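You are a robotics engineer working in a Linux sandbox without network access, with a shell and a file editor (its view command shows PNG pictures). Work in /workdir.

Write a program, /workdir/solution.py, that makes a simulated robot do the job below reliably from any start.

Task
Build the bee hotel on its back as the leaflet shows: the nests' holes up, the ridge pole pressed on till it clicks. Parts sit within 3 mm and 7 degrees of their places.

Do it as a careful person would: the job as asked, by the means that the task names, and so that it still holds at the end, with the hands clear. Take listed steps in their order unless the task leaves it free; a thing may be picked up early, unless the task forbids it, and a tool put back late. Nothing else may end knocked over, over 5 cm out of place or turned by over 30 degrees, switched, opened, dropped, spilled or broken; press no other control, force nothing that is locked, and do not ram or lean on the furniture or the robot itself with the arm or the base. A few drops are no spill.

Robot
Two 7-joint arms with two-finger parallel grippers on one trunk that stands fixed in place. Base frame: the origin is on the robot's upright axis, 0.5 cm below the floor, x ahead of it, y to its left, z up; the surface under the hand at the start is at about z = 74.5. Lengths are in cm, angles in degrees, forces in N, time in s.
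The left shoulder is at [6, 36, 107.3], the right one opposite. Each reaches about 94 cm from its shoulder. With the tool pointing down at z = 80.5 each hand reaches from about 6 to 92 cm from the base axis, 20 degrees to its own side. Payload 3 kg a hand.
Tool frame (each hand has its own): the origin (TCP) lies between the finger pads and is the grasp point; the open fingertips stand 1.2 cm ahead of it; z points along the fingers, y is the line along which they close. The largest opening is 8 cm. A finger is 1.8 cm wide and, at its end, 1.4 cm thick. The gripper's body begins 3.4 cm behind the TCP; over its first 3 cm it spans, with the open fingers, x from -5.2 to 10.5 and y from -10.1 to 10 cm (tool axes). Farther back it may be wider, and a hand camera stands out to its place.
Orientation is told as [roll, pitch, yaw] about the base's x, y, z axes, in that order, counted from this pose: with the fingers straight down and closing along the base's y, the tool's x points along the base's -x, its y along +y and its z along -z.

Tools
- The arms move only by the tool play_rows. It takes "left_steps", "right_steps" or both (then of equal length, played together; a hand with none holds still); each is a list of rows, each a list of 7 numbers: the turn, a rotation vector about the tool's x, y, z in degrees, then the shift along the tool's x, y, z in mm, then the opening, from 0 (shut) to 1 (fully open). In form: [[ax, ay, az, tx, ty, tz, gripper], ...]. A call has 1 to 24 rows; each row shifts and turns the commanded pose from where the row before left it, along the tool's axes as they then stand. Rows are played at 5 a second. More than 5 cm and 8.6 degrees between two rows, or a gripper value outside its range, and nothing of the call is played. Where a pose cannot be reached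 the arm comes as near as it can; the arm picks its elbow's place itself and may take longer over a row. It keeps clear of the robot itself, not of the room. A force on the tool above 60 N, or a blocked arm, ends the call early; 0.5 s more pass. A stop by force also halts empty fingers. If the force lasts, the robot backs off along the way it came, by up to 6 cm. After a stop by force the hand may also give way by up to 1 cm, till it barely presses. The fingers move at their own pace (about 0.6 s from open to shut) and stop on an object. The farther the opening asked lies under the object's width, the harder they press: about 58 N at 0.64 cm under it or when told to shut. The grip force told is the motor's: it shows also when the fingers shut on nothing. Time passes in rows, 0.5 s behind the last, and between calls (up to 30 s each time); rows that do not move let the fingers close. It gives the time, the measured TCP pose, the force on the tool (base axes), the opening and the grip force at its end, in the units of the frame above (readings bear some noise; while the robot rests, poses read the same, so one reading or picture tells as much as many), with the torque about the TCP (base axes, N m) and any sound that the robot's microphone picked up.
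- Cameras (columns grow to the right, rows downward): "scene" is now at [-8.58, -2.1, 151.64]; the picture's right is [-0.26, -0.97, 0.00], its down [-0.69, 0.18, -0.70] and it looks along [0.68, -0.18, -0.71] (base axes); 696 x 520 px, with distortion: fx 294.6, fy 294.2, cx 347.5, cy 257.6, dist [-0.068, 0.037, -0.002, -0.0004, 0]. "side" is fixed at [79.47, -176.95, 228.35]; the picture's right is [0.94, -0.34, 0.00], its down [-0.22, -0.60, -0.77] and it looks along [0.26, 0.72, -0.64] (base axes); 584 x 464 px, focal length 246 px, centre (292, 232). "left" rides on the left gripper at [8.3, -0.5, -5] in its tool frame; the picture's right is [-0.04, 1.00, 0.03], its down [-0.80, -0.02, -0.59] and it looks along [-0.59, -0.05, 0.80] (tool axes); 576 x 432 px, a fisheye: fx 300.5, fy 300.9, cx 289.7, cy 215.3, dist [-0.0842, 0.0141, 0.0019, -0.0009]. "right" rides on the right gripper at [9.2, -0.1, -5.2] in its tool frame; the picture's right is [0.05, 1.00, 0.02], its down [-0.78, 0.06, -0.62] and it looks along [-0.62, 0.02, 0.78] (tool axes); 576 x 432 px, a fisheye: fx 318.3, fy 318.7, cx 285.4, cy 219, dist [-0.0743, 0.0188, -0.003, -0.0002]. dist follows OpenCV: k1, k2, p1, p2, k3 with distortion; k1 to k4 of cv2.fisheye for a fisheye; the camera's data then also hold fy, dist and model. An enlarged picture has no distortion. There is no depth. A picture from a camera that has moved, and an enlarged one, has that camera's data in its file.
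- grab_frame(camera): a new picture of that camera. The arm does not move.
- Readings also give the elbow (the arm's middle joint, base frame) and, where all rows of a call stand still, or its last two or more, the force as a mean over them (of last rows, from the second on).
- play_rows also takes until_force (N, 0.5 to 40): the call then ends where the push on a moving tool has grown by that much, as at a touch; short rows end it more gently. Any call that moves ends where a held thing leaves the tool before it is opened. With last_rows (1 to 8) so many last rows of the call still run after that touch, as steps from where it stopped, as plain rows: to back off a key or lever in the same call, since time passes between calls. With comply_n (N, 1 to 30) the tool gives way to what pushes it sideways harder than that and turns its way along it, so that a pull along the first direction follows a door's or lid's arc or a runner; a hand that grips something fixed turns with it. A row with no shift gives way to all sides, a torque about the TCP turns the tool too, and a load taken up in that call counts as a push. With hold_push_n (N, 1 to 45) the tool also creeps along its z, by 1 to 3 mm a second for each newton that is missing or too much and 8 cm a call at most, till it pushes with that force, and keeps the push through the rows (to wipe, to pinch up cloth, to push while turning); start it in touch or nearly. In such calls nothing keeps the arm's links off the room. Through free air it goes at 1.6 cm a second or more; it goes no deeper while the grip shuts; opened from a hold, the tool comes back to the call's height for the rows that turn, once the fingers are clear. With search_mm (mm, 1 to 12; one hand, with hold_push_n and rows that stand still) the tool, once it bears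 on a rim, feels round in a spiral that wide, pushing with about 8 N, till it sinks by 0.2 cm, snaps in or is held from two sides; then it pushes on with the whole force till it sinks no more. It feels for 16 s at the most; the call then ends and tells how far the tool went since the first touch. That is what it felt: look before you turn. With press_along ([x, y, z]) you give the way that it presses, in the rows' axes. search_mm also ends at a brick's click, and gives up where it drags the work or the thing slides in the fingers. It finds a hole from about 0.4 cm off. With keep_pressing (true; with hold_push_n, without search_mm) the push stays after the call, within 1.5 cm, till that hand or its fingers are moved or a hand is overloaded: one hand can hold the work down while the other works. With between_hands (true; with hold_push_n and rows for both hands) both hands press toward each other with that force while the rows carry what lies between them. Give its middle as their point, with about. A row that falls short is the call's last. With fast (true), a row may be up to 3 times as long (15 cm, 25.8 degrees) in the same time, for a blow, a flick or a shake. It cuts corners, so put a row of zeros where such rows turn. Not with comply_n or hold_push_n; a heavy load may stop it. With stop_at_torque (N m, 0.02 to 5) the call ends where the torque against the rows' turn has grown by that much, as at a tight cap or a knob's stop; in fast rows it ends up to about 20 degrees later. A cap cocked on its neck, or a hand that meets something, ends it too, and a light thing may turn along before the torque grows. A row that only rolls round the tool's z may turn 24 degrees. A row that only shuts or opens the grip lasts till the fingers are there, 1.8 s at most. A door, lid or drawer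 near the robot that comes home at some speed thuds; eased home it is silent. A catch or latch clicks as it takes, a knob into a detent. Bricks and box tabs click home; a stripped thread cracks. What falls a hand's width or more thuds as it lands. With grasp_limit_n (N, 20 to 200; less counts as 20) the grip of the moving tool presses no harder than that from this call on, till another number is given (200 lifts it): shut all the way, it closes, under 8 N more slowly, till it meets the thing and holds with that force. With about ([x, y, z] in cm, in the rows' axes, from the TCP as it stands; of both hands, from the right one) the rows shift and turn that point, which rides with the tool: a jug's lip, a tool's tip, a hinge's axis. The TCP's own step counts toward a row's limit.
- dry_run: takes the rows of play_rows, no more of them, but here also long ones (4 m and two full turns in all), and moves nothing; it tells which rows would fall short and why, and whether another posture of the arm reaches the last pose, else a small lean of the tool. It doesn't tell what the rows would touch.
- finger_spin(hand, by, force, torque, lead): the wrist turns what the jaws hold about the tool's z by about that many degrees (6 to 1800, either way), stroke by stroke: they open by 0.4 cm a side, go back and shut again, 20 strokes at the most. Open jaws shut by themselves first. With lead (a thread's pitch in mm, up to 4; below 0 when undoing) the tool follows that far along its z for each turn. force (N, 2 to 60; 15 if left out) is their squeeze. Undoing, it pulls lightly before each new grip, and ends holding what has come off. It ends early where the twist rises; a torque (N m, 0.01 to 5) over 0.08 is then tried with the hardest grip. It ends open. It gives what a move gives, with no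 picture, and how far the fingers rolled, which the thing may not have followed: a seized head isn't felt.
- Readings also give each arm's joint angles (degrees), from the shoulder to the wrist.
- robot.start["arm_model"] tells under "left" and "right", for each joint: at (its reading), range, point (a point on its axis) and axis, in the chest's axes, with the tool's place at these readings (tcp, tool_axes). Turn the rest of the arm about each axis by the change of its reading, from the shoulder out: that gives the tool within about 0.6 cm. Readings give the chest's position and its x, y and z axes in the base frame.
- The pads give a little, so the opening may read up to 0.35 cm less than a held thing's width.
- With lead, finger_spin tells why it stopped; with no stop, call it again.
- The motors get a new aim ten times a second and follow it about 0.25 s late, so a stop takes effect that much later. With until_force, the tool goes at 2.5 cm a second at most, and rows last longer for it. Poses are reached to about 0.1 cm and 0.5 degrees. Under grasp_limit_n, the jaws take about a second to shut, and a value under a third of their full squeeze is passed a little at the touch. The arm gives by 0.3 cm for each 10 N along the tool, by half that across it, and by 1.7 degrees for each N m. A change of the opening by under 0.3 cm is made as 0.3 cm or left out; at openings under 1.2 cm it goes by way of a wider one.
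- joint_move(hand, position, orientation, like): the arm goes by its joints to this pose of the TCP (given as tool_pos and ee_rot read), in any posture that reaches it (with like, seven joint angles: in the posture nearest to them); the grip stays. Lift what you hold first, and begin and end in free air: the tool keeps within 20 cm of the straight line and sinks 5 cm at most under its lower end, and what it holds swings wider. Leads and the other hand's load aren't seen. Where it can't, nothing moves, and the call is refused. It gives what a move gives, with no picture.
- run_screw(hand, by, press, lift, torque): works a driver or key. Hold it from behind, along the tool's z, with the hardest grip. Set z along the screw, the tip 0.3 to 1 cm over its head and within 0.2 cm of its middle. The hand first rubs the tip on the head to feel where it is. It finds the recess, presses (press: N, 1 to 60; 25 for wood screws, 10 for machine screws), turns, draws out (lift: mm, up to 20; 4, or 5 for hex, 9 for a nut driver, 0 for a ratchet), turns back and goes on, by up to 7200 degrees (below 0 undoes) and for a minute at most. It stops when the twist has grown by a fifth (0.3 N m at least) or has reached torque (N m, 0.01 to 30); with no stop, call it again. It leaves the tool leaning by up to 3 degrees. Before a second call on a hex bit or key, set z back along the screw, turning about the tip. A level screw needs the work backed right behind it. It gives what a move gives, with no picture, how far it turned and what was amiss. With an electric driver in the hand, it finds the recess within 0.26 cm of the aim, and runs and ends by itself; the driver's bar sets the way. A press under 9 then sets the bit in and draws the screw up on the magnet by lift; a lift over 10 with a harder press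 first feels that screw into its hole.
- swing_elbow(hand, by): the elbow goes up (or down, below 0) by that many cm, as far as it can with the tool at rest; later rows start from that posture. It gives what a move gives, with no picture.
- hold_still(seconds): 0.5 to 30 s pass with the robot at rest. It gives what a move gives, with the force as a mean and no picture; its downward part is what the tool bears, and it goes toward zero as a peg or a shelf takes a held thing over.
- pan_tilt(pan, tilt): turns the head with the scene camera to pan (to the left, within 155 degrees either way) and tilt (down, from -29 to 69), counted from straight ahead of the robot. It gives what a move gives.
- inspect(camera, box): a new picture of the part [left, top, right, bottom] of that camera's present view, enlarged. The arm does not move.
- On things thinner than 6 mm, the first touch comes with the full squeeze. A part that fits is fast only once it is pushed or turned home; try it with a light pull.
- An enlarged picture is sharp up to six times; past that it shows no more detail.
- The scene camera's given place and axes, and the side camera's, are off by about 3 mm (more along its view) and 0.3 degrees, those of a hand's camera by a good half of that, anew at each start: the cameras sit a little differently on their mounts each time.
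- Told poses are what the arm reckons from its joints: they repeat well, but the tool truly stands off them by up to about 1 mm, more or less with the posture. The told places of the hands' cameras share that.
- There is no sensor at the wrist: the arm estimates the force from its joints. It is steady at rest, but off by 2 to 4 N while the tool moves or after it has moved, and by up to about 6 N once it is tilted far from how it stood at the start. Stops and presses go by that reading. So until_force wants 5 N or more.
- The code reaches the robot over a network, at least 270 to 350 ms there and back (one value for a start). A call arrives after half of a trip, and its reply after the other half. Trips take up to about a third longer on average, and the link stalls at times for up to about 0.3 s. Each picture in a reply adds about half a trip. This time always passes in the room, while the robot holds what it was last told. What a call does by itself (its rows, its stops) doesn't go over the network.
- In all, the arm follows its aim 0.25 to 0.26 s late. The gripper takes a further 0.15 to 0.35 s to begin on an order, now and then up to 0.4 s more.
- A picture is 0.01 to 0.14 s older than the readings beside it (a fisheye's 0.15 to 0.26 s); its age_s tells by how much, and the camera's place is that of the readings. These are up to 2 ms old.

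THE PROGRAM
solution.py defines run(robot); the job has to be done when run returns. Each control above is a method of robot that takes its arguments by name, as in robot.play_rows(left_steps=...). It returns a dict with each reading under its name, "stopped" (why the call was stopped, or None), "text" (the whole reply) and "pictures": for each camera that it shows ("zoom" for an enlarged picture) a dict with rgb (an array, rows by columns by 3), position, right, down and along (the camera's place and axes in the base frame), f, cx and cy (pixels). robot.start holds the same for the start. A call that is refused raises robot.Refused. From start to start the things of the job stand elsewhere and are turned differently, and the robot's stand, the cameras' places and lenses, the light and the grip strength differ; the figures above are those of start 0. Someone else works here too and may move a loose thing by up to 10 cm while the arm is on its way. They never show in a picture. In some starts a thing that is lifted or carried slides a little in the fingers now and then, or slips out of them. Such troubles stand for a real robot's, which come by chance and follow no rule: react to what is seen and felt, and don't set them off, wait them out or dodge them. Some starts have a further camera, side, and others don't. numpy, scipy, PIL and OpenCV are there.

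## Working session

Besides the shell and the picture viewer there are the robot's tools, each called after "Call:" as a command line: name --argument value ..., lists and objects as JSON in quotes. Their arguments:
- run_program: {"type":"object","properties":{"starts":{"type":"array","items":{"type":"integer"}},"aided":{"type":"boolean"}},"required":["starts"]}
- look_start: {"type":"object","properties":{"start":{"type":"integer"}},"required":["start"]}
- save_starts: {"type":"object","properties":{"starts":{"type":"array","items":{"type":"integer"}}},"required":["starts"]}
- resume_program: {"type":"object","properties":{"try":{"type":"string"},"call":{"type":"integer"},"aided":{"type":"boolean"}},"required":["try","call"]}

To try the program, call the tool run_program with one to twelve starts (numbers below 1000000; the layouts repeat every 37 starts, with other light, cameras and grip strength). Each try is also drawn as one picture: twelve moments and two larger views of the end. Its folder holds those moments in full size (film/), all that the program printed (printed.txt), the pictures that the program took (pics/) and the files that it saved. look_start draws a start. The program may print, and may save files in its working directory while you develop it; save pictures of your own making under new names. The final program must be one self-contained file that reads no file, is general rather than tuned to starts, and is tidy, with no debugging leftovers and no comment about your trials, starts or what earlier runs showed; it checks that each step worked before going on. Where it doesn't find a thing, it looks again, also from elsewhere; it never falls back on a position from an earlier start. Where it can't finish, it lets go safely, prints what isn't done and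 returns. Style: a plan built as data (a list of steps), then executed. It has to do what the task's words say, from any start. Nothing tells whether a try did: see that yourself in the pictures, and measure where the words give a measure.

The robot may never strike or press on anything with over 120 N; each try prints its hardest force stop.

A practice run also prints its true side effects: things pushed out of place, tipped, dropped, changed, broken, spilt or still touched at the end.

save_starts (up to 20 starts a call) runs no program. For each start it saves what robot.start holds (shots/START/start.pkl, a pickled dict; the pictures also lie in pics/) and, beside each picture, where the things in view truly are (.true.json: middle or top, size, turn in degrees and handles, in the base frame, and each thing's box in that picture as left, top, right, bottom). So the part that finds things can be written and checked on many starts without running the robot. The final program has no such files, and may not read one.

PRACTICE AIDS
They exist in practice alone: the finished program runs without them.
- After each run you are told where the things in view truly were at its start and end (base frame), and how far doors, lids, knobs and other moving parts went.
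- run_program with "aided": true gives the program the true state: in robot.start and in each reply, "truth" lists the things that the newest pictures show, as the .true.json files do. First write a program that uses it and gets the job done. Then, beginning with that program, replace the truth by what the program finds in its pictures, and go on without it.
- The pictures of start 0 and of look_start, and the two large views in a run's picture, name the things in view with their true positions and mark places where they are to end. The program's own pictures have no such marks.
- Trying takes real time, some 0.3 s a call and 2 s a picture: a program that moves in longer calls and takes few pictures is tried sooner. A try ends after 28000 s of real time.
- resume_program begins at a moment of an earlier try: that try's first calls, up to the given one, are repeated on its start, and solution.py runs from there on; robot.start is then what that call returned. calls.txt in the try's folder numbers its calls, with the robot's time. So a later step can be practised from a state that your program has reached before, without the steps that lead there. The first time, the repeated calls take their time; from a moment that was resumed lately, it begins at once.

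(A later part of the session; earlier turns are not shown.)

```bash
cd /workdir; sed -n 1860,2273p solution.py
```

```text
        """A thing's pose as some pictures show it: within the narrow play, unless the wide one fits clearly better."""
        others, frame = self.screens(thing), pose(thing.middle) if frame is None else frame
        wide = np.array(plays.wide)
        guesses = [(np.zeros(6), [plays.narrow]), (np.zeros(6), [wide, 0.3 * wide]),
                   *((dice * wide, [0.5 * wide, 0.3 * wide]) for dice in SCATTER)]
        best = (0.0, None)
        for count, (step, stages) in enumerate(guesses):
            trial = thing.copy(nudge(step, frame) @ thing.at)
            for play in stages:
                fit(trial, views, others, play, frame, searches=3 - len(stages))
            found = Match(*np.mean([match(trial, view, others) for view in views], axis=0))
            if found.edges > best[0] + 0.05 and belief(found) > SURE:
                best = found.edges, trial.at
            if best[0] > max(0.55, plays.enough - 0.05 * count):
                break
        if best[1] is None:
            raise Lost(f"the {thing.kind} is not where it should be", thing)
        return best[1]

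    def call_witness(self, holder, part):
        """Brings the other hand to where it sees a part from the side, as the holder's camera cannot."""
        arm = next(arm for arm in self.arms if arm is not holder)
        forearm = along(holder.wrist(holder.tool), holder.read("elbow"), 3)
        limb = cKDTree(np.vstack([apply(holder.tool, hand_points(0.0)), forearm]))
        screens, options = [Hand(holder.tool, holder.opening), *self.bench.things(but=part)], []
        for distance, yaw, slant in itertools.product((38, 46), range(20, 161, 10), (52, 64)):
            tool = arm.aimed_at(part.middle - 4 * Z, distance, -yaw * arm.sign, slant)
            if ((tool[1, 3] - part.middle[1]) * arm.sign > 8 and self.can_look_from(arm, tool)
                    and limb.query(apply(tool, hand_points(FULL_OPENING)))[0].min() > 10):
                view = arm.sight.moved_to(tool)
                from_the_side = abs(unit(view.eye - part.middle) @ holder.tool[:3, 1])
                worth = view.sees(part.skin[::5], screens).mean() * from_the_side
                options.append((worth - abs(arm.roll(tool)) / 600 - distance / 200, tool))
        for _, tool in sorted(options, key=lambda option: -option[0])[:12:2]:
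            with contextlib.suppress(Setback):
                if not arm.load and arm.can_go(tool):
                    self.go(arm, tool)
                    self.witness = arm
                    return
        self.park(arm)

    def check_shell(self, view):
        """Sees where the shell is now, if enough of it shows."""
        bench, shell = self.bench, self.bench.shell
        bench.shift_shell(flat_pose(*shell.at[:3, 3], heading(shell.at[:3, 0])))
        hotel = bench.hotel()
        if len(view.edges(hotel, bench.things(but=hotel)).points) > 110:
            hotel.at = shifted(hotel.at, Z * (bench.table - hotel.at[2, 3]))
            bench.shift_shell(self.refit(hotel, [view], SHELL_PLAYS))

    def views_at_shell(self, arm, part):
        """Pictures of a part in or over the shell, which is checked in the first and lines up the witness's."""
        views = [arm.look()]
        self.check_shell(views[0])
        if (part.kind in RACKED or self.wary) and not self.witness:
            self.call_witness(arm, part)
        if self.witness:
            hotel = self.bench.hotel()
            view = self.witness.look(np.vstack([part.skin, hotel.skin]))
            with contextlib.suppress(Lost):
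                views.append(view.moved_to(hotel.at @ inverse(self.refit(hotel, [view], SHELL_PLAYS)) @ view.tool))
        return views

    def find_way_up(self, part):
        """Looks at the ends of a part, and turns its model so that the holes are where they show."""
        shape, shades = part.shape, {}
        for aside, flip, arm in itertools.product((0, 20, -20, 40, -40, 55, -55), (0, 180), self.nearest_first(part)):
            mouths = part.flipped(flip).place(shape.mouths)
            tool = arm.aimed_at(mouths.mean(axis=0), 24, heading(part.middle - mouths.mean(axis=0)) + aside, 46)
            if (flip not in shades and self.can_look_from(arm, tool)
                    and arm.sight.moved_to(tool).sees(mouths, self.bench.things()).all()):
                view = self.look_from(arm, tool, part.skin)
                part.at = self.refit(part, [view], self.plays(part))
                shades[flip] = min((hole_shade(part.copy(part.flipped(flip).at @ turn(Z * twist)), view), twist)
                                   for twist in shape.twists)
                if shades[flip][0] < HOLE_SHADE / 2:
                    break
        flip = min((0, 180), key=lambda flip: shades.get(flip, (HOLE_SHADE, 0)))
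        part.at, part.known_way_up = part.flipped(flip).at @ turn(Z * shades.get(flip, (0, 0))[1]), bool(shades)


# ---------------------------------------------------------------------------- building

ATTEMPTS = 8
SIDE_GIVE = 0.02      # how far the hand has to yield for each newton that pushes it sideways
CLICK_TRAVEL = 0.9    # the last stretch of the pole's way, which takes a firm push
# The part that was put in last, and the tool pose from which it is checked.
Placed = namedtuple("Placed", "step part arm tool")


class Builder(Scout):
    """Carries out the plan."""

    def __init__(self, robot):
        super().__init__(robot)
        self.placed = None

    def reach_for(self, thing, grip, opening):
        """Looks at a thing from close above, and lowers the fingers to their place; gives the picture."""
        arm = grip.arm

        def above(by):
            return shifted(thing.at @ inverse(grip.hold), Z * by)

        arm.asked = min(FULL_OPENING, opening)
        self.travel(arm, above(5), meeting=self.holder(thing))
        view = arm.look()
        thing.at = self.refit(thing, [view], self.plays(thing))
        if arm.can_go(above(0)) and arm.feel(above(3.5), above(0)):
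            arm.settle(above(0), within=0.12)
        if gap(arm.tool, above(0)) > 0.4:
            for other in self.bench.parts:
                if other.seat is None and other is not thing and gap(other.at, thing.at) < 9:
                    with contextlib.suppress(Lost):
                        other.at = self.refit(other, [view], self.plays(other))
            raise Setback(f"the fingers did not get down beside the {thing.kind}")
        return view

    def shove(self, thing, grip, goal):
        """Pushes a thing along the table; tells whether it got there."""
        arm, way = grip.arm, goal[:3, 3] - thing.at[:3, 3]
        self.reach_for(thing, grip, grip.clamp.width * thing.scale)
        arrived = arm.feel(shifted(arm.tool, way + SHOVE_GAP * unit(way)), force=16)
        arm.move(shifted(arm.tool, -SHOVE_GAP * unit(way)), stride=0.5)
        thing.at = arm.tool @ grip.hold
        arm.rise(8)
        return arrived

    def grasp(self, thing, grip):
        """Shuts the jaws on a thing, and checks by their opening that they have it."""
        arm, width = grip.arm, grip.clamp.width * thing.scale
        view = self.reach_for(thing, grip, width + grip.clamp.slack)
        twists = [turn(Z * twist) for twist in (thing.shape.twists if thing.stands else [0])]
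        twist = max(twists, key=lambda twist: match(thing.copy(thing.at @ twist), view, self.screens(thing)).edges)
        arm.open_to(0)
        if abs(arm.opening + 0.1 - width) > 0.2 + (0.55 if grip.clamp.cost >= ROUGH else 0.08) * width:
            arm.open_to(max(width, arm.opening) + PICK_GAP)
            raise Lost(f"the fingers missed the {thing.kind}", thing)
        arm.asked = max(0.0, arm.opening - SQUEEZE)
        hold = grip.hold @ inverse(thing.at) @ swung(thing, grip) @ twist
        clamp = Clamp(grip.clamp.tips, grip.clamp.yaw, (arm.opening + 0.1) / thing.scale, grip.clamp.cost)
        arm.load, arm.grip = thing, Grip(0.0, arm, hold, clamp)

    def pick(self, part, grip):
        """Takes a part up from where it rests, or over from the other hand."""
        arm, giver = grip.arm, self.holder(part)
        self.grasp(part, grip)
        part.rack = None
        if giver:
            self.let_go(giver, PICK_GAP)
            giver.move(giver.tool @ pose(-Z * 14), stride=2.0)
        else:
            arm.rise(2.5)
        if grip.clamp.cost >= ROUGH:
            part.at = self.refit(part, [arm.look()], TURNED, pose(arm.tool[:3, 3]))
            arm.grip = arm.grip._replace(hold=inverse(arm.tool) @ part.at)

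    def let_go(self, arm, clear_by):
        arm.load = None
        arm.open_to(arm.opening + 0.1 + clear_by)

    def sits_as_known(self, arm, views):
        """Sees how the load sits in the fingers; if it has slid far, its way has to be planned anew."""
        part, before = arm.load, arm.grip.hold
        part.at = self.refit(part, views, IN_FINGERS, arm.tool)
        arm.grip = arm.grip._replace(hold=inverse(arm.tool) @ part.at)
        slid = gap(inverse(before), inverse(arm.grip.hold)) > 0.45 or angle_between(before, arm.grip.hold) > 4
        self.wary |= slid
        return not slid

    def carry(self, arm, goal):
        for _ in range(2):
            self.travel(arm, goal @ inverse(arm.grip.hold))
            if self.sits_as_known(arm, [arm.look()]):
                break

    def set_down(self, arm, goal):
        self.carry(arm, shifted(goal, Z * 2))
        arm.settle(shifted(goal @ inverse(arm.grip.hold), Z * 1.5), within=0.15)
        arm.feel(shifted(goal @ inverse(arm.grip.hold), -Z * (3.0 if self.wary else 0.15)), force=6, stride=0.2)
        self.let_go(arm, PICK_GAP)
        arm.rise(4)

    def insert(self, arm, step, hop):
        """Lines the part up over its seat, feels it in and lets it go."""
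        bench, part, arm.heard_click = self.bench, arm.load, False

        def over_seat(height, aside=0.0):
            return bench.in_shell(shifted(hop.goal, Z * (height - FLOOR) + aside * step.seat[:3, 1]))

        def tool_at(*place):
            return over_seat(*place) @ inverse(arm.grip.hold)

        def left_to(height):
            return part.at[2, 3] - over_seat(height)[2, 3]

        top = FLOOR + ROOF[2] + 1.0
        self.travel(arm, tool_at(top, 4 * bool(step.aside and arm.reaches(tool_at(top, 5)))))
        if not self.sits_as_known(arm, self.views_at_shell(arm, part)):
            return
        way = [tool_at(height, step.aside) for height in (top - 0.3, step.entry + 0.5)]
        if not arm.can_go(tool_at(FLOOR + hop.short)) or not arm.feel(*way):
            raise Setback(f"the {part.kind} did not get down to its seat")
        if not self.sits_as_known(arm, self.views_at_shell(arm, part)):
            return
        arm.settle(tool_at(step.entry + 0.35))
        end = FLOOR + max(hop.short, CLICK_TRAVEL * step.clicks)
        if not arm.feel(shifted(arm.tool, -Z * left_to(max(end, step.entry - 1.1))), force=6, stride=0.15):
            arm.push_down(9, search_mm=3)
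            if left_to(step.entry - 0.5) > 0 or angle_between(part.at, over_seat(FLOOR)) > 2.5:
                raise Setback(f"the {part.kind} did not find its way in")
        for force, within in ((12, 0.05), (25, 0.4)):
            if left_to(end) > within:
                arm.feel(shifted(arm.tool, -Z * (left_to(end) + 0.15 * (end == FLOOR))), force=force, stride=0.3)
        if left_to(end) > 1.0:
            raise Setback(f"the {part.kind} stuck on its way down")
        self.let_go(arm, SNUG_GAP if step.snug else RELEASE_GAP)
        part.seat, part.at = hop.goal, over_seat(FLOOR)
        self.placed = Placed(step, part, arm, shifted(arm.tool, Z * 5))
        arm.rise(5)

    def press(self, arm, part, clicks):
        """Presses a part home with the shut fingers; tells how far it is felt to stand proud."""
        top = part.place((*part.shape.corners[:, :2].mean(axis=0), part.shape.size[2]))
        tools = [turn(-less * lean_of(arm.tool)) @ arm.tool for less in (0, 0.4, 0.7, 1)]
        tips = [apply(tool, (np.clip(-6 * tool[2, 0], -0.9, 0.9), 0, FINGERTIP)) for tool in tools]
        tools = [shifted(tool, top - tip) for tool, tip in zip(tools, tips)]
        planner = Planner(self.bench, self.arms, part)
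        home = [tool for tool in tools if tool is tools[0] or planner.strain(arm, tool, 0.0) < 2.5][-1]
        arm.asked = 0.0
        arm.move(shifted(home, Z * 3.3), stride=0.5)
        arm.settle(shifted(home, Z * 3.0))
        arm.feel(shifted(home, -Z * 0.7), stride=0.25)
        idle = arm.read("force")
        for force in (20, 35, 45, 45, 45):
            if clicks and not arm.heard_click or force < 40 and arm.tool[2, 3] > home[2, 3] + 0.1:
                arm.push_down(force, aside=SIDE_GIVE * (arm.read("force") - idle) * (1, 1, 0))
        proud = arm.tool[2, 3] - home[2, 3]
        arm.rise(3.5)
        return proud

    def height_over_seat(self, arm, part):
        """How far a part is seen to stand proud of its seat; NaN if it is not seen there."""
        views = self.views_at_shell(arm, part)
        try:
            seen = self.refit(part, views, IN_SEAT, part.at)
        except Lost:
            return np.nan
        return (apply(seen, part.shape.corners) - apply(part.at, part.shape.corners))[:, 2].max()

    def make_fast(self, step, part, arm, tool):
        """Checks that a part is home, by sight and, unless it clearly is, by pressing on it."""
        if gap(arm.tool, tool) > 1:
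            self.travel(arm, tool)
        if step.clicks or not self.height_over_seat(arm, part) < 0.18:
            felt, seen = self.press(arm, part, step.clicks), self.height_over_seat(arm, part)
            if felt < -0.45 and np.isnan(seen):
                part.seat = self.placed = None
                raise Lost(f"the {part.kind} is not in its seat", part)
            if np.fmin(felt, seen) > 0.25 or step.clicks and not arm.heard_click and np.fmax(felt, seen) > 0.1:
                raise Setback(f"the {part.kind} does not go home")

    def next_move(self, step):
        """The part to carry next for a step, and its hop."""
        for arm in self.arms:
            if arm.load:
                planner = Planner(self.bench, self.arms, arm.load)
                hop = (arm.load.kind == step.kind and planner.next_hop(step, arm.grip)) or planner.aside(arm.grip)
                if not hop:
                    raise Setback(f"there is no free place for the {arm.load.kind}")
                return arm.load, hop
        for part in self.bench.loose(step.kind):
            if not part.known_way_up:
                self.find_way_up(part)
        part, hop = next_move(self.bench, self.arms, step)
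        if not hop:
            if self.bench.loose(step.kind):
                self.place_shell(PLAN[sum(part.seat is not None for part in self.bench.parts):])
            raise Lost(f"no {step.kind} is to be had")
        return part, hop

    def build(self, step):
        """One step of the plan, from wherever its part is now."""
        for _ in range(14):
            if self.placed and self.placed.step is step:
                return self.make_fast(*self.placed)
            part, hop = self.next_move(step)
            arm = hop.grip.arm
            if hop.to == "shove":
                self.shove(part, hop.grip, hop.goal)
            elif not arm.load:
                self.pick(part, hop.grip)
                if part.kind != step.kind:
                    self.set_down(arm, hop.goal)
            elif hop.to == "table":
                self.set_down(arm, hop.goal)
            elif hop.to == "hand":
                self.carry(arm, hop.goal)
                self.pick(part, hop.next)
            else:
                self.insert(arm, step, hop)
        raise Setback(f"the {step.kind} got no nearer to its seat")

    def put_aside(self, part, keep_free=np.zeros((0, 3))):
        """Stands a part on a free spot, from the hand or from where it is."""
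        for _ in range(2):
            arm = self.holder(part)
            hop = Planner(self.bench, self.arms, part, keep_free).aside(arm and arm.grip)
            if not hop:
                raise Setback(f"there is no free place for the {part.kind}")
            if arm:
                return self.set_down(arm, hop.goal)
            self.pick(part, hop.grip)

    def free_hands(self):
        for arm in self.arms:
            if arm.load:
                self.put_aside(arm.load)

    def give_up(self, arm):
        """Lowers whatever the hand holds till it rests, over a free spot if there is one, and lets it go."""
        for x, y in Planner(self.bench, self.arms, arm.load).free_spots([arm], count=100):
            tool = tool_pose((x, y, self.bench.table + 12), heading(arm.outward((x, y, 0))))
            if arm.reaches(shifted(tool, -Z * 10)):
                self.travel(arm, tool)
                break
        arm.feel(shifted(arm.tool, Z * (self.bench.table + 1.5 - arm.tool[2, 3])), force=6)
        self.let_go(arm, 2 * PICK_GAP)
        arm.rise(8)

    def place_shell(self, steps):
        """Slides the shell to where these steps are in reach, if they are not."""
        bench = self.bench
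        self.free_hands()
        drag = plan_drag(bench, self.arms, steps)
        if drag:
            arm = drag.grip.arm
            for part in drag.in_the_way:
                self.put_aside(part, drag.swept)
            if drag.grip.clamp.cost >= SHOVE:
                arrived = self.shove(bench.shell, drag.grip, drag.way[-1])
            else:
                self.grasp(bench.shell, drag.grip)
                arrived = arm.feel(*(at @ inverse(drag.grip.hold) for at in drag.way), force=25, stride=1.0)
                self.let_go(arm, PICK_GAP)
                arm.rise(8)
            self.check_shell(arm.look())
            if not arrived:
                raise Lost("the shell met something on its way")

    def recover(self, trouble):
        """Takes the working hand clear after a setback, and looks round afresh if something is lost."""
        bench, thing = self.bench, trouble.thing
        for arm in self.arms:
            arm.play([])
            if not thing and arm is not self.witness:
                arm.mishaps.append(arm.tool)
            if arm.tool[2, 3] < bench.table + 16:
                arm.rise(min(7, bench.table + 17 - arm.tool[2, 3]))
            if arm.wound_up():
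                self.park(arm)
            if thing and thing is arm.load:
                self.give_up(arm)
        if thing in bench.parts and thing.seat is None:
            bench.forget(thing)
        if isinstance(trouble, Lost):
            self.survey()

    def insist(self, action, *arguments):
        """Does something, and again after a setback; after every third one, a load is put down for a fresh grip."""
        trouble = None
        for arm in self.arms:
            arm.mishaps.clear()
        for attempt in range(ATTEMPTS):
            self.wary = bool(trouble) and not isinstance(trouble, Lost)
            try:
                if trouble:
                    self.recover(trouble)
                if attempt % 3 == 0:
                    self.free_hands()
                return action(*arguments)
            except Setback as setback:
                trouble = setback
        raise trouble

    def prepare(self):
        """Finds the kit, brings the shell within reach and gauges both cameras on it."""
        self.insist(self.survey)
        self.insist(self.place_shell, PLAN)
        for arm in self.arms:
            if not arm.gauged:
                self.insist(self.gauge, arm)

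    def stand_clear(self):
        """Puts down whatever is still held, and takes both hands away from the work."""
        for action, arm in itertools.product((self.give_up, self.park), self.arms):
            try:
                if arm.load or action == self.park:
                    action(arm)
            except (Setback, arm.robot.Refused) as trouble:
                print(f"The hands may not be clear: {trouble}.")


def run(robot):
    builder, left = Builder(robot), list(PLAN)
    try:
        builder.prepare()
        while left:
            builder.insist(builder.build, left[0])
            left.pop(0)
        print("The bee hotel is built.")
    except (Setback, robot.Refused) as trouble:
        print(f"Stopped, as {trouble}. Not built in: {', '.join(step.kind for step in left)}.")
    builder.stand_clear()
```

Call:
run_program --starts '[445,448,451,454,457,460,463,466,469,472,475,478]'

```text
start 445: the program ran to its end; ended at 1585 s after 687 calls; force stops 0; side effects: none; picture: runs/042_start445/film.png
truly, at the start (base frame, cm): bee hotel shell middle [74.9, -11.2, 77.1], turned -112.0 degrees; slotted divider middle [79.3, 9.2, 77.2], turned -91.0 degrees; slotted divider middle [71.4, 9.3, 77.2], turned 89.0 degrees; slotted divider middle [75.3, 9.2, 77.2], turned 89.0 degrees; slotted divider middle [67.4, 9.3, 77.2], turned -91.0 degrees; drilled log middle [78.0, -56.5, 77.4], turned 58.0 degrees; cane bundle middle [56.1, -3.3, 77.4], turned 41.0 degrees; drilled log middle [63.9, -40.1, 77.4], turned 165.0 degrees; cane bundle middle [76.1, -31.8, 77.4], turned -40.0 degrees; slotted nest block middle [86.1, -50.5, 77.4], turned 129.0 degrees; cane bundle middle [66.7, -30.7, 77.4], turned -143.0 degrees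; drilled log middle [82.2, -38.3, 77.4], turned -90.0 degrees; cane bundle middle [61.4, -32.3, 77.4], turned -30.0 degrees; drilled log middle [57.4, -21.9, 77.4], turned -94.0 degrees; gable block middle [77.1, 22.2, 76.4], turned 179.0 degrees; roof board middle [77.3, 31.2, 78.7], turned 101.0 degrees
truly, at the end (base frame, cm): bee hotel shell middle [62.2, -12.3, 77.1], turned -8.0 degrees; slotted divider middle [61.4, -18.2, 77.8], turned -8.0 degrees; slotted divider middle [62.0, -13.4, 77.8], turned 172.0 degrees; slotted divider middle [59.4, -15.4, 77.8], turned 82.0 degrees; slotted divider middle [64.1, -16.1, 77.8], turned -97.0 degrees; drilled log middle [57.6, -10.5, 78.8], turned 82.0 degrees; cane bundle middle [61.1, -20.5, 78.8], turned -5.0 degrees; drilled log middle [56.3, -19.7, 78.8], turned 114.0 degrees; cane bundle middle [56.9, -15.2, 78.8], turned -67.0 degrees; slotted nest block middle [61.7, -15.8, 78.8], turned -8.0 degrees; cane bundle middle [62.4, -11.0, 78.8], turned 171.0 degrees; drilled log middle [67.1, -11.7, 78.8], turned -127.0 degrees; cane bundle middle [66.3, -16.4, 78.8], turned -67.0 degrees; drilled log middle [65.9, -21.2, 78.8], turned -97.0 degrees; gable block middle [63.1, -5.7, 77.8], turned -8.0 degrees; roof board middle [68.8, -6.4, 79.3], turned 142.0 degrees
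The bee hotel is built.

start 448: the program ran to its end; ended at 1128 s after 480 calls; force stops 0; side effects: none; picture: runs/042_start448/film.png
truly, at the start (base frame, cm): bee hotel shell middle [64.5, 10.6, 77.7], turned -84.0 degrees; slotted divider middle [51.7, 28.6, 77.8], turned 114.0 degrees; slotted divider middle [55.3, 30.2, 77.8], turned 114.0 degrees; slotted divider middle [59.5, 30.5, 77.8], turned 114.0 degrees; slotted divider middle [62.6, 33.4, 77.8], turned 114.0 degrees; drilled log middle [64.3, -25.3, 78.0], turned 108.0 degrees; cane bundle middle [60.8, -5.3, 78.0], turned -173.0 degrees; drilled log middle [55.9, -31.6, 78.0], turned -44.0 degrees; cane bundle middle [82.1, -8.4, 78.0], turned 66.0 degrees; slotted nest block middle [74.8, -24.0, 78.0], turned 113.0 degrees; cane bundle middle [47.8, 0.6, 78.0], turned 52.0 degrees; drilled log middle [72.1, -17.4, 78.0], turned 134.0 degrees; cane bundle middle [51.6, -16.0, 78.0], turned -139.0 degrees; drilled log middle [79.3, 6.8, 78.0], turned -118.0 degrees; gable block middle [74.7, 36.7, 77.0], turned -78.0 degrees; roof board middle [45.0, 42.1, 79.3], turned 104.0 degrees
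truly, at the end (base frame, cm): bee hotel shell middle [64.6, 10.8, 77.7], turned -84.0 degrees; slotted divider middle [63.6, 10.7, 78.4], turned 96.0 degrees; slotted divider middle [58.8, 10.2, 78.4], turned 96.0 degrees; slotted divider middle [61.4, 8.1, 78.4], turned -174.0 degrees; slotted divider middle [60.9, 12.8, 78.4], turned -174.0 degrees; drilled log middle [66.3, 6.1, 79.4], turned 125.0 degrees; cane bundle middle [61.7, 5.8, 79.4], turned 95.0 degrees; drilled log middle [65.4, 15.7, 79.4], turned -119.0 degrees; cane bundle middle [56.6, 9.9, 79.4], turned 66.0 degrees; slotted nest block middle [61.1, 10.5, 79.4], turned 96.0 degrees; cane bundle middle [65.8, 10.9, 79.4], turned -82.0 degrees; drilled log middle [56.8, 5.3, 79.4], turned 42.0 degrees; cane bundle middle [60.7, 15.2, 79.4], turned 139.0 degrees; drilled log middle [56.1, 14.6, 79.4], turned 1.0 degrees; gable block middle [71.2, 11.5, 78.4], turned -84.0 degrees; roof board middle [70.8, 17.2, 79.9], turned 126.0 degrees
The bee hotel is built.

start 451: the program ran to its end; ended at 1408 s after 591 calls; force stops 0; side effects: none; picture: runs/042_start451/film.png
truly, at the start (base frame, cm): bee hotel shell middle [68.1, -12.1, 76.1], turned -92.0 degrees; slotted divider middle [65.1, 27.6, 76.2], turned -172.0 degrees; slotted divider middle [64.5, 31.6, 76.2], turned 8.0 degrees; slotted divider middle [63.9, 35.5, 76.2], turned -172.0 degrees; slotted divider middle [65.6, 23.7, 76.2], turned 8.0 degrees; drilled log middle [60.7, -42.9, 76.4], turned -36.0 degrees; cane bundle middle [82.9, -43.5, 76.4], turned -123.0 degrees; drilled log middle [58.5, -31.0, 76.4], turned -44.0 degrees; cane bundle middle [70.1, -31.9, 76.4], turned 72.0 degrees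; slotted nest block middle [55.5, -36.0, 76.4], turned -10.0 degrees; cane bundle middle [67.0, -52.8, 76.4], turned 69.0 degrees; drilled log middle [82.7, -29.1, 76.4], turned -153.0 degrees; cane bundle middle [71.4, -37.9, 76.4], turned -98.0 degrees; drilled log middle [55.4, -54.6, 76.4], turned -113.0 degrees; gable block middle [79.7, 11.7, 75.4], turned 74.0 degrees; roof board middle [65.5, 9.3, 77.8], turned -162.0 degrees
truly, at the end (base frame, cm): bee hotel shell middle [63.0, -9.6, 76.1], turned -48.0 degrees; slotted divider middle [62.2, -10.4, 76.8], turned 132.0 degrees; slotted divider middle [58.6, -13.6, 76.8], turned -47.0 degrees; slotted divider middle [58.8, -10.2, 76.8], turned 42.0 degrees; slotted divider middle [62.0, -13.8, 76.8], turned -138.0 degrees; drilled log middle [67.1, -12.3, 77.8], turned -107.0 degrees; cane bundle middle [57.3, -8.5, 77.8], turned -123.0 degrees; drilled log middle [53.7, -11.6, 77.8], turned -108.0 degrees; cane bundle middle [63.6, -15.6, 77.8], turned 58.0 degrees; slotted nest block middle [60.5, -12.1, 77.8], turned -48.0 degrees; cane bundle middle [56.9, -15.3, 77.8], turned 11.0 degrees; drilled log middle [60.2, -18.7, 77.8], turned -133.0 degrees; cane bundle middle [63.9, -8.9, 77.8], turned -169.0 degrees; drilled log middle [60.7, -5.3, 77.8], turned -22.0 degrees; gable block middle [67.9, -5.1, 76.8], turned -47.0 degrees; roof board middle [71.9, -9.3, 78.3], turned -78.0 degrees
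The bee hotel is built.

start 454: the program ran to its end; ended at 1738 s after 714 calls; force stops 0; side effects: none; picture: runs/042_start454/film.png
truly, at the start (base frame, cm): bee hotel shell middle [71.7, -14.0, 77.4], turned -8.0 degrees; slotted divider middle [74.7, 11.5, 77.5], turned 85.0 degrees; slotted divider middle [70.7, 11.9, 77.5], turned 85.0 degrees; slotted divider middle [66.6, 12.2, 77.5], turned 85.0 degrees; slotted divider middle [62.6, 12.6, 77.5], turned 85.0 degrees; drilled log middle [66.1, -32.1, 77.7], turned 166.0 degrees; cane bundle middle [83.7, -42.4, 77.7], turned -135.0 degrees; drilled log middle [51.1, -37.0, 77.7], turned -133.0 degrees; cane bundle middle [42.8, -39.2, 77.7], turned 170.0 degrees; slotted nest block middle [48.9, -8.6, 77.7], turned 174.0 degrees; cane bundle middle [57.5, -47.5, 77.7], turned 84.0 degrees; drilled log middle [47.8, -17.1, 77.7], turned -141.0 degrees; cane bundle middle [67.7, -56.0, 77.7], turned 134.0 degrees; drilled log middle [52.1, -30.0, 77.7], turned -33.0 degrees; gable block middle [90.8, 17.6, 76.7], turned 47.0 degrees; roof board middle [64.9, 28.7, 79.1], turned 104.0 degrees
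truly, at the end (base frame, cm): bee hotel shell middle [62.2, -8.0, 77.4], turned -9.0 degrees; slotted divider middle [61.2, -13.8, 78.1], turned 171.0 degrees; slotted divider middle [62.0, -9.1, 78.1], turned 171.0 degrees; slotted divider middle [59.2, -11.0, 78.1], turned 81.0 degrees; slotted divider middle [64.0, -11.8, 78.1], turned 81.0 degrees; drilled log middle [67.1, -7.5, 79.1], turned -132.0 degrees; cane bundle middle [56.8, -10.6, 79.1], turned -135.0 degrees; drilled log middle [57.7, -6.0, 79.1], turned -132.0 degrees; cane bundle middle [66.3, -12.4, 79.1], turned 113.0 degrees; slotted nest block middle [61.5, -11.4, 79.1], turned 171.0 degrees; cane bundle middle [62.3, -6.8, 79.1], turned 47.0 degrees; drilled log middle [56.0, -15.4, 79.1], turned -154.0 degrees; cane bundle middle [60.7, -16.1, 79.1], turned 113.0 degrees; drilled log middle [65.7, -16.9, 79.1], turned -67.0 degrees; gable block middle [63.3, -1.3, 78.1], turned -9.0 degrees; roof board middle [69.1, -2.0, 79.7], turned 141.0 degrees
The bee hotel is built.

start 457: the program ran to its end; ended at 1264 s after 545 calls; force stops 0; side effects: none; picture: runs/042_start457/film.png
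truly, at the start (base frame, cm): bee hotel shell middle [70.6, -3.8, 75.7], turned -93.0 degrees; slotted divider middle [53.3, 12.8, 75.8], turned 101.0 degrees; slotted divider middle [57.0, 13.5, 75.8], turned 101.0 degrees; slotted divider middle [60.6, 14.2, 75.8], turned 101.0 degrees; slotted divider middle [64.3, 14.8, 75.8], turned 101.0 degrees; drilled log middle [90.8, -20.9, 76.0], turned -23.0 degrees; cane bundle middle [53.7, -3.1, 76.0], turned -121.0 degrees; drilled log middle [77.8, -26.4, 76.0], turned 78.0 degrees; cane bundle middle [71.1, -28.1, 76.0], turned -8.0 degrees; slotted nest block middle [68.4, -44.4, 76.0], turned -61.0 degrees; cane bundle middle [77.9, -16.0, 76.0], turned -17.0 degrees; drilled log middle [77.0, -35.5, 76.0], turned -46.0 degrees; cane bundle middle [57.0, -13.7, 76.0], turned 44.0 degrees; drilled log middle [59.5, -29.0, 76.0], turned -44.0 degrees; gable block middle [67.1, 37.8, 75.1], turned -81.0 degrees; roof board middle [53.8, 31.5, 77.3], turned 133.0 degrees
truly, at the end (base frame, cm): bee hotel shell middle [62.4, -6.6, 75.7], turned -19.0 degrees; slotted divider middle [60.6, -11.8, 76.4], turned -19.0 degrees; slotted divider middle [62.1, -7.6, 76.4], turned 161.0 degrees; slotted divider middle [63.5, -10.4, 76.4], turned 71.0 degrees; slotted divider middle [59.3, -9.0, 76.4], turned 71.0 degrees; drilled log middle [67.0, -7.0, 77.3], turned -168.0 degrees; cane bundle middle [60.0, -13.8, 77.3], turned -109.0 degrees; drilled log middle [64.0, -15.5, 77.3], turned 69.0 degrees; cane bundle middle [62.8, -5.6, 77.3], turned -76.0 degrees; slotted nest block middle [61.4, -9.7, 77.3], turned 161.0 degrees; cane bundle middle [65.6, -11.2, 77.3], turned -78.0 degrees; drilled log middle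 [58.6, -4.1, 77.3], turned -49.0 degrees; cane bundle middle [57.1, -8.3, 77.3], turned 15.0 degrees; drilled log middle [55.7, -12.5, 77.3], turned -81.0 degrees; gable block middle [64.5, -0.8, 76.4], turned -19.0 degrees; roof board middle [69.6, -2.4, 77.8], turned 131.0 degrees
The bee hotel is built.

start 460: the program ran to its end; ended at 1115 s after 484 calls; force stops 0; side effects: none; picture: runs/042_start460/film.png
truly, at the start (base frame, cm): bee hotel shell middle [67.3, 11.2, 76.8], turned -68.0 degrees; slotted divider middle [52.6, 26.2, 76.9], turned -75.0 degrees; slotted divider middle [49.0, 25.2, 76.9], turned 105.0 degrees; slotted divider middle [45.3, 24.2, 76.9], turned -75.0 degrees; slotted divider middle [56.3, 27.2, 76.9], turned 105.0 degrees; drilled log middle [63.0, -9.1, 77.1], turned -16.0 degrees; cane bundle middle [63.2, -23.8, 77.1], turned 4.0 degrees; drilled log middle [85.5, -30.6, 77.1], turned -22.0 degrees; cane bundle middle [51.7, 2.5, 77.1], turned -44.0 degrees; slotted nest block middle [55.2, -5.4, 77.1], turned 58.0 degrees; cane bundle middle [60.9, -16.5, 77.1], turned -96.0 degrees; drilled log middle [72.1, -43.1, 77.1], turned 68.0 degrees; cane bundle middle [57.0, -27.9, 77.1], turned 163.0 degrees; drilled log middle [79.8, -9.5, 77.1], turned -104.0 degrees; gable block middle [65.5, 49.9, 76.1], turned 108.0 degrees; roof board middle [45.0, 41.8, 78.3], turned 98.0 degrees
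truly, at the end (base frame, cm): bee hotel shell middle [67.5, 11.3, 76.8], turned -69.0 degrees; slotted divider middle [62.3, 9.2, 77.4], turned 112.0 degrees; slotted divider middle [63.6, 12.1, 77.4], turned -159.0 degrees; slotted divider middle [65.2, 8.0, 77.4], turned 21.0 degrees; drilled log middle [58.6, 12.5, 78.4], turned -35.0 degrees; cane bundle middle [62.8, 14.3, 78.4], turned -41.0 degrees; drilled log middle [70.4, 7.6, 78.4], turned -20.0 degrees; cane bundle middle [66.1, 6.0, 78.4], turned -129.0 degrees; slotted nest block middle [64.4, 10.1, 78.4], turned -69.0 degrees; cane bundle middle [68.4, 11.7, 78.4], turned 169.0 degrees; drilled log middle [67.1, 15.9, 78.4], turned 21.0 degrees; cane bundle middle [60.3, 8.5, 78.4], turned 51.0 degrees; drilled log middle [61.9, 4.3, 78.4], turned 168.0 degrees; gable block middle [73.3, 13.5, 77.4], turned -69.0 degrees; roof board middle [71.5, 18.8, 78.9], turned 142.0 degrees; roof board middle [75.5, 8.5, 78.9], turned 81.0 degrees
The bee hotel is built.

start 463: the program ran to its end; ended at 1013 s after 458 calls; force stops 0; side effects: none; picture: runs/042_start463/film.png
truly, at the start (base frame, cm): bee hotel shell middle [66.2, -18.6, 77.3], turned -101.0 degrees; slotted divider middle [66.2, 5.0, 77.4], turned -113.0 degrees; slotted divider middle [69.7, 3.5, 77.4], turned 67.0 degrees; slotted divider middle [62.7, 6.5, 77.4], turned 67.0 degrees; slotted divider middle [59.2, 7.9, 77.4], turned -113.0 degrees; drilled log middle [72.5, -43.7, 77.6], turned -160.0 degrees; cane bundle middle [40.9, -36.1, 77.6], turned -76.0 degrees; drilled log middle [58.7, -36.9, 77.6], turned 77.0 degrees; cane bundle middle [71.7, -60.5, 77.6], turned 130.0 degrees; slotted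 nest block middle [46.0, -26.7, 77.6], turned -164.0 degrees; cane bundle middle [46.8, -57.4, 77.6], turned -99.0 degrees; drilled log middle [55.5, -58.0, 77.6], turned -79.0 degrees; cane bundle middle [67.9, -40.9, 77.6], turned 45.0 degrees; drilled log middle [47.2, -37.5, 77.6], turned 165.0 degrees; gable block middle [46.0, -11.6, 76.7], turned 105.0 degrees; roof board middle [62.4, 26.9, 78.9], turned 111.0 degrees
truly, at the end (base frame, cm): bee hotel shell middle [64.4, -16.5, 77.3], turned 18.0 degrees; slotted divider middle [66.2, -21.8, 78.0], turned -162.0 degrees; slotted divider middle [64.8, -17.5, 78.0], turned 18.0 degrees; slotted divider middle [67.6, -19.0, 78.0], turned 108.0 degrees; slotted divider middle [63.3, -20.4, 78.0], turned -72.0 degrees; drilled log middle [71.1, -22.5, 78.9], turned -162.0 degrees; cane bundle middle [64.2, -15.5, 78.9], turned -14.0 degrees; drilled log middle [62.6, -25.5, 78.9], turned 77.0 degrees; cane bundle middle [61.2, -21.0, 78.9], turned 138.0 degrees; slotted nest block middle [65.4, -19.6, 78.9], turned -162.0 degrees; cane bundle middle [67.0, -23.9, 78.9], turned -102.0 degrees; drilled log middle [59.9, -16.7, 78.9], turned -13.0 degrees; cane bundle middle [69.7, -18.2, 78.9], turned 48.0 degrees; drilled log middle [68.4, -13.9, 78.9], turned 140.0 degrees; gable block middle [62.5, -10.4, 78.0], turned 18.0 degrees; roof board middle [67.7, -8.6, 79.5], turned 168.0 degrees
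The bee hotel is built.

start 466: the program ran to its end; ended at 1140 s after 511 calls; force stops 0; side effects: none; picture: runs/042_start466/film.png
truly, at the start (base frame, cm): bee hotel shell middle [71.2, -4.0, 76.2], turned -96.0 degrees; slotted divider middle [57.9, 16.0, 76.3], turned 94.0 degrees; slotted divider middle [66.1, 16.6, 76.3], turned 94.0 degrees; slotted divider middle [62.0, 16.3, 76.3], turned 94.0 degrees; slotted divider middle [70.1, 16.8, 76.3], turned 94.0 degrees; drilled log middle [67.4, -26.4, 76.5], turned 113.0 degrees; cane bundle middle [70.4, -48.2, 76.5], turned -45.0 degrees; drilled log middle [63.1, -35.6, 76.5], turned 84.0 degrees; cane bundle middle [50.2, -11.8, 76.5], turned -156.0 degrees; slotted nest block middle [49.8, -36.9, 76.5], turned 110.0 degrees; cane bundle middle [78.2, -40.2, 76.5], turned 137.0 degrees; drilled log middle [70.7, -32.1, 76.5], turned 168.0 degrees; cane bundle middle [76.2, -22.8, 76.5], turned -95.0 degrees; drilled log middle [55.6, -29.1, 76.5], turned 7.0 degrees; gable block middle [78.7, 18.0, 75.5], turned -101.0 degrees; roof board middle [54.3, 38.2, 77.9], turned 89.0 degrees
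truly, at the end (base frame, cm): bee hotel shell middle [57.4, -4.0, 76.2], turned -98.0 degrees; slotted divider middle [56.2, -3.9, 76.9], turned 82.0 degrees; slotted divider middle [51.4, -3.2, 76.9], turned 82.0 degrees; slotted divider middle [53.5, -6.0, 76.9], turned -8.0 degrees; slotted divider middle [54.1, -1.1, 76.9], turned 172.0 degrees; drilled log middle [48.4, -7.9, 77.9], turned 21.0 degrees; cane bundle middle [49.1, -3.0, 77.9], turned -157.0 degrees; drilled log middle [59.4, 0.5, 77.9], turned -9.0 degrees; cane bundle middle [53.2, -8.3, 77.9], turned 97.0 degrees; slotted nest block middle [53.9, -3.6, 77.9], turned 82.0 degrees; cane bundle middle [54.5, 1.2, 77.9], turned 70.0 degrees; drilled log middle [58.1, -9.2, 77.9], turned 171.0 degrees; cane bundle middle [58.5, -4.2, 77.9], turned 141.0 degrees; drilled log middle [49.7, 1.8, 77.9], turned -6.0 degrees; gable block middle [64.1, -5.0, 76.9], turned -98.0 degrees; roof board middle [63.5, -10.9, 78.5], turned 52.0 degrees
The bee hotel is built.

start 469: the program ran to its end; ended at 1134 s after 504 calls; force stops 0; side effects: none; picture: runs/042_start469/film.png
truly, at the start (base frame, cm): bee hotel shell middle [71.0, 6.9, 75.9], turned -91.0 degrees; slotted divider middle [59.3, 23.3, 76.0], turned -84.0 degrees; slotted divider middle [63.0, 23.6, 76.0], turned 96.0 degrees; slotted divider middle [51.9, 22.5, 76.0], turned -84.0 degrees; slotted divider middle [55.6, 22.9, 76.0], turned 96.0 degrees; drilled log middle [71.6, -14.4, 76.2], turned 111.0 degrees; cane bundle middle [75.9, -28.3, 76.2], turned -40.0 degrees; drilled log middle [64.5, -18.6, 76.2], turned -93.0 degrees; cane bundle middle [63.6, -30.9, 76.2], turned 21.0 degrees;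 slotted nest block middle [74.5, -42.8, 76.2], turned 44.0 degrees; cane bundle middle [59.2, -14.7, 76.2], turned -35.0 degrees; drilled log middle [53.5, -10.2, 76.2], turned 7.0 degrees; cane bundle middle [82.4, -10.7, 76.2], turned -133.0 degrees; drilled log middle [86.6, -24.9, 76.2], turned 161.0 degrees; gable block middle [77.6, 48.4, 75.3], turned -34.0 degrees; roof board middle [57.0, 38.2, 77.4], turned 83.0 degrees
truly, at the end (base frame, cm): bee hotel shell middle [62.7, 4.6, 75.9], turned -91.0 degrees; slotted divider middle [61.7, 4.6, 76.6], turned -91.0 degrees; slotted divider middle [57.3, 4.7, 76.6], turned 89.0 degrees; slotted divider middle [59.5, 6.8, 76.6], turned -1.0 degrees; slotted divider middle [59.4, 2.4, 76.6], turned -1.0 degrees; drilled log middle [63.9, 0.1, 77.5], turned 117.0 degrees; cane bundle middle [55.1, 4.8, 77.5], turned -150.0 degrees; drilled log middle [55.0, 0.3, 77.5], turned -179.0 degrees; cane bundle middle [59.5, 9.0, 77.5], turned -33.0 degrees; slotted nest block middle [59.5, 4.7, 77.5], turned 89.0 degrees; cane bundle middle [59.4, 0.3, 77.5], turned -137.0 degrees; drilled log middle [55.1, 9.2, 77.5], turned -33.0 degrees; cane bundle middle [63.8, 4.6, 77.5], turned -151.0 degrees; drilled log middle [64.0, 8.8, 77.5], turned -154.0 degrees; gable block middle [69.0, 4.4, 76.6], turned -91.0 degrees; roof board middle [69.2, 9.9, 78.0], turned 119.0 degrees
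The bee hotel is built.

start 472: the program ran to its end; ended at 1145 s after 483 calls; force stops 0; side effects: none; picture: runs/042_start472/film.png
truly, at the start (base frame, cm): bee hotel shell middle [63.4, -28.2, 76.5], turned -91.0 degrees; slotted divider middle [49.4, -1.2, 76.6], turned 67.0 degrees; slotted divider middle [53.2, -2.8, 76.6], turned 67.0 degrees; slotted divider middle [57.0, -4.3, 76.6], turned 67.0 degrees; slotted divider middle [60.8, -5.9, 76.6], turned 67.0 degrees; drilled log middle [47.2, -15.5, 76.8], turned 28.0 degrees; cane bundle middle [77.0, -52.9, 76.8], turned -100.0 degrees; drilled log middle [46.7, -72.1, 76.8], turned 110.0 degrees; cane bundle middle [65.9, -60.2, 76.8], turned 117.0 degrees; slotted nest block middle [54.8, -50.6, 76.8], turned -161.0 degrees; cane bundle middle [41.2, -63.9, 76.8], turned -31.0 degrees; drilled log middle [43.7, -29.1, 76.8], turned -15.0 degrees; cane bundle middle [65.9, -49.1, 76.8], turned 156.0 degrees; drilled log middle [41.7, -40.2, 76.8], turned -55.0 degrees; gable block middle [75.9, 5.9, 75.8], turned 56.0 degrees; roof board middle [56.0, 14.6, 78.2], turned 105.0 degrees
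truly, at the end (base frame, cm): bee hotel shell middle [59.4, -28.4, 76.5], turned -89.0 degrees; slotted divider middle [53.3, -28.5, 77.3], turned 91.0 degrees; slotted divider middle [58.3, -28.4, 77.3], turned 91.0 degrees; slotted divider middle [55.8, -26.0, 77.3], turned 1.0 degrees; slotted divider middle [55.9, -31.0, 77.3], turned 1.0 degrees; drilled log middle [50.9, -33.5, 78.3], turned 90.0 degrees; cane bundle middle [60.6, -28.5, 78.3], turned 147.0 degrees; drilled log middle [60.5, -23.5, 78.3], turned 62.0 degrees; cane bundle middle [55.6, -23.6, 78.3], turned 79.0 degrees; slotted nest block middle [55.8, -28.4, 78.3], turned 91.0 degrees; cane bundle middle [50.8, -28.6, 78.3], turned -134.0 degrees; drilled log middle [50.8, -23.6, 78.3], turned -28.0 degrees; cane bundle middle [56.0, -33.4, 78.3], turned 101.0 degrees; drilled log middle [60.8, -33.3, 78.3], turned 0.0 degrees; gable block middle [66.4, -28.3, 77.3], turned -89.0 degrees; roof board middle [66.6, -34.3, 78.9], turned 61.0 degrees
The bee hotel is built.

start 475: the program ran to its end; ended at 1290 s after 541 calls; force stops 0; side effects: none; picture: runs/042_start475/film.png
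truly, at the start (base frame, cm): bee hotel shell middle [72.5, 3.1, 77.8], turned -72.0 degrees; slotted divider middle [64.3, 25.0, 77.9], turned 102.0 degrees; slotted divider middle [56.5, 23.4, 77.9], turned 102.0 degrees; slotted divider middle [60.4, 24.2, 77.9], turned 102.0 degrees; slotted divider middle [52.6, 22.6, 77.9], turned 102.0 degrees; drilled log middle [92.8, -30.0, 78.1], turned 27.0 degrees; cane bundle middle [59.8, -27.0, 78.1], turned -49.0 degrees; drilled log middle [74.3, -14.2, 78.1], turned 48.0 degrees; cane bundle middle [53.1, 6.6, 78.1], turned -49.0 degrees; slotted nest block middle [55.5, -10.5, 78.1], turned -71.0 degrees; cane bundle middle [73.1, -21.8, 78.1], turned -57.0 degrees; drilled log middle [87.3, -16.0, 78.1], turned 125.0 degrees; cane bundle middle [61.3, -38.5, 78.1], turned 20.0 degrees; drilled log middle [78.9, -30.6, 78.1], turned -102.0 degrees; gable block middle [76.2, 37.2, 77.1], turned 159.0 degrees; roof board middle [54.0, 38.2, 79.4], turned 112.0 degrees
truly, at the end (base frame, cm): bee hotel shell middle [62.9, 3.3, 77.8], turned -102.0 degrees; slotted divider middle [57.2, 4.5, 78.5], turned 78.0 degrees; slotted divider middle [61.8, 3.5, 78.5], turned 78.0 degrees; slotted divider middle [60.0, 6.4, 78.5], turned 168.0 degrees; slotted divider middle [59.0, 1.7, 78.5], turned 168.0 degrees; drilled log middle [65.2, 7.8, 79.5], turned 49.0 degrees; cane bundle middle [60.6, 8.6, 79.5], turned -115.0 degrees; drilled log middle [55.9, 9.7, 79.5], turned 46.0 degrees; cane bundle middle [58.6, -0.7, 79.5], turned -113.0 degrees; slotted nest block middle [59.5, 4.0, 79.5], turned 78.0 degrees; cane bundle middle [64.0, 3.1, 79.5], turned -161.0 degrees; drilled log middle [53.9, 0.5, 79.5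], turned 136.0 degrees; cane bundle middle [54.9, 5.0, 79.5], turned -100.0 degrees; drilled log middle [63.3, -1.6, 79.5], turned -102.0 degrees; gable block middle [69.5, 1.9, 78.5], turned -102.0 degrees; roof board middle [68.4, -3.9, 80.0], turned 47.0 degrees
The bee hotel is built.

start 478: the program ran to its end; ended at 1099 s after 493 calls; force stops 0; side effects: none; picture: runs/042_start478/film.png
truly, at the start (base frame, cm): bee hotel shell middle [69.0, -10.5, 77.3], turned 96.0 degrees; slotted divider middle [66.2, 13.9, 77.4], turned 85.0 degrees; slotted divider middle [58.7, 14.5, 77.4], turned 85.0 degrees; slotted divider middle [62.4, 14.2, 77.4], turned 85.0 degrees; slotted divider middle [54.9, 14.8, 77.4], turned 85.0 degrees; drilled log middle [50.5, -3.8, 77.5], turned 171.0 degrees; cane bundle middle [54.3, -30.1, 77.5], turned 73.0 degrees; drilled log middle [48.8, -16.8, 77.5], turned 98.0 degrees; cane bundle middle [56.7, -21.9, 77.5], turned -12.0 degrees; slotted nest block middle [72.0, -43.2, 77.5], turned 32.0 degrees; cane bundle middle [58.3, -49.0, 77.5], turned -125.0 degrees; drilled log middle [68.5, -32.6, 77.5], turned 47.0 degrees; cane bundle middle [85.1, -32.4, 77.5], turned -101.0 degrees; drilled log middle [78.6, -24.2, 77.5], turned 43.0 degrees; gable block middle [78.2, 29.2, 76.6], turned 37.0 degrees; roof board middle [58.2, 32.0, 78.8], turned 138.0 degrees
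truly, at the end (base frame, cm): bee hotel shell middle [64.1, -5.2, 77.3], turned 111.0 degrees; slotted divider middle [65.1, -4.8, 77.9], turned 111.0 degrees; slotted divider middle [66.4, -1.8, 77.9], turned 21.0 degrees; drilled log middle [72.9, -6.8, 78.9], turned -125.0 degrees; cane bundle middle [63.1, -5.6, 78.9], turned -56.0 degrees; drilled log middle [69.7, 1.9, 78.9], turned 174.0 degrees; cane bundle middle [65.5, 0.2, 78.9], turned 51.0 degrees; slotted nest block middle [67.1, -3.9, 78.9], turned 111.0 degrees; cane bundle middle [71.4, -2.3, 78.9], turned -68.0 degrees; drilled log middle [64.4, -9.9, 78.9], turned 107.0 degrees; cane bundle middle [68.7, -8.1, 78.9], turned -14.0 degrees; drilled log middle [61.2, -1.3, 78.9], turned 110.0 degrees; gable block middle [58.1, -7.5, 77.9], turned 111.0 degrees; roof board middle [56.0, -2.3, 79.4], turned 81.0 degrees; roof board middle [59.9, -12.6, 79.4], turned 141.0 degrees; ridge pole middle [55.0, -8.6, 79.8], turned 110.0 degrees
The bee hotel is built.
```

```bash
cd /workdir; ls runs/042_start445 runs/042_start445/film; tail -25 runs/042_start445/calls.txt | cut -c1-260; for r in runs/042_*; do echo "$r: snap $(grep -ci 'snap\|click' $r/calls.txt) left $(grep -ci 'left the tool' $r/calls.txt) thud $(grep -ci thud $r/calls.txt)"; done
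```

```text
runs/042_start445:
calls.txt
film
film.png
pics
printed.txt
solution.py

runs/042_start445/film:
00_0s.png
01_37s.png
02_84s.png
03_162s.png
04_239s.png
05_338s.png
06_551s.png
07_759s.png
08_997s.png
09_1179s.png
10_1390s.png
11_1585s.png
663 1528.4 s play_rows
664 1532.9 s play_rows
665 1537.2 s play_rows
666 1539.2 s joint_move
667 1540.5 s play_rows
668 1544.6 s play_rows
669 1545.0 s grab_frame
670 1545.9 s dry_run
671 1551.0 s play_rows
672 1551.3 s grab_frame
673 1553.3 s play_rows
674 1556.6 s play_rows
675 1558.5 s play_rows
676 1560.2 s play_rows
677 1562.7 s play_rows
678 1564.4 s play_rows
679 1565.9 s play_rows
680 1570.0 s play_rows
681 1572.3 s play_rows
682 1574.4 s play_rows
683 1576.0 s play_rows
684 1576.4 s grab_frame
685 1581.8 s play_rows
686 1583.3 s joint_move
687 1584.6 s play_rows
runs/042_start445: snap 0 left 0 thud 0
runs/042_start448: snap 0 left 0 thud 0
runs/042_start451: snap 0 left 0 thud 0
runs/042_start454: snap 0 left 0 thud 0
runs/042_start457: snap 0 left 0 thud 0
runs/042_start460: snap 0 left 0 thud 0
runs/042_start463: snap 0 left 0 thud 0
runs/042_start466: snap 0 left 0 thud 0
runs/042_start469: snap 0 left 0 thud 0
runs/042_start472: snap 0 left 0 thud 0
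runs/042_start475: snap 0 left 0 thud 0
runs/042_start478: snap 0 left 0 thud 0
```

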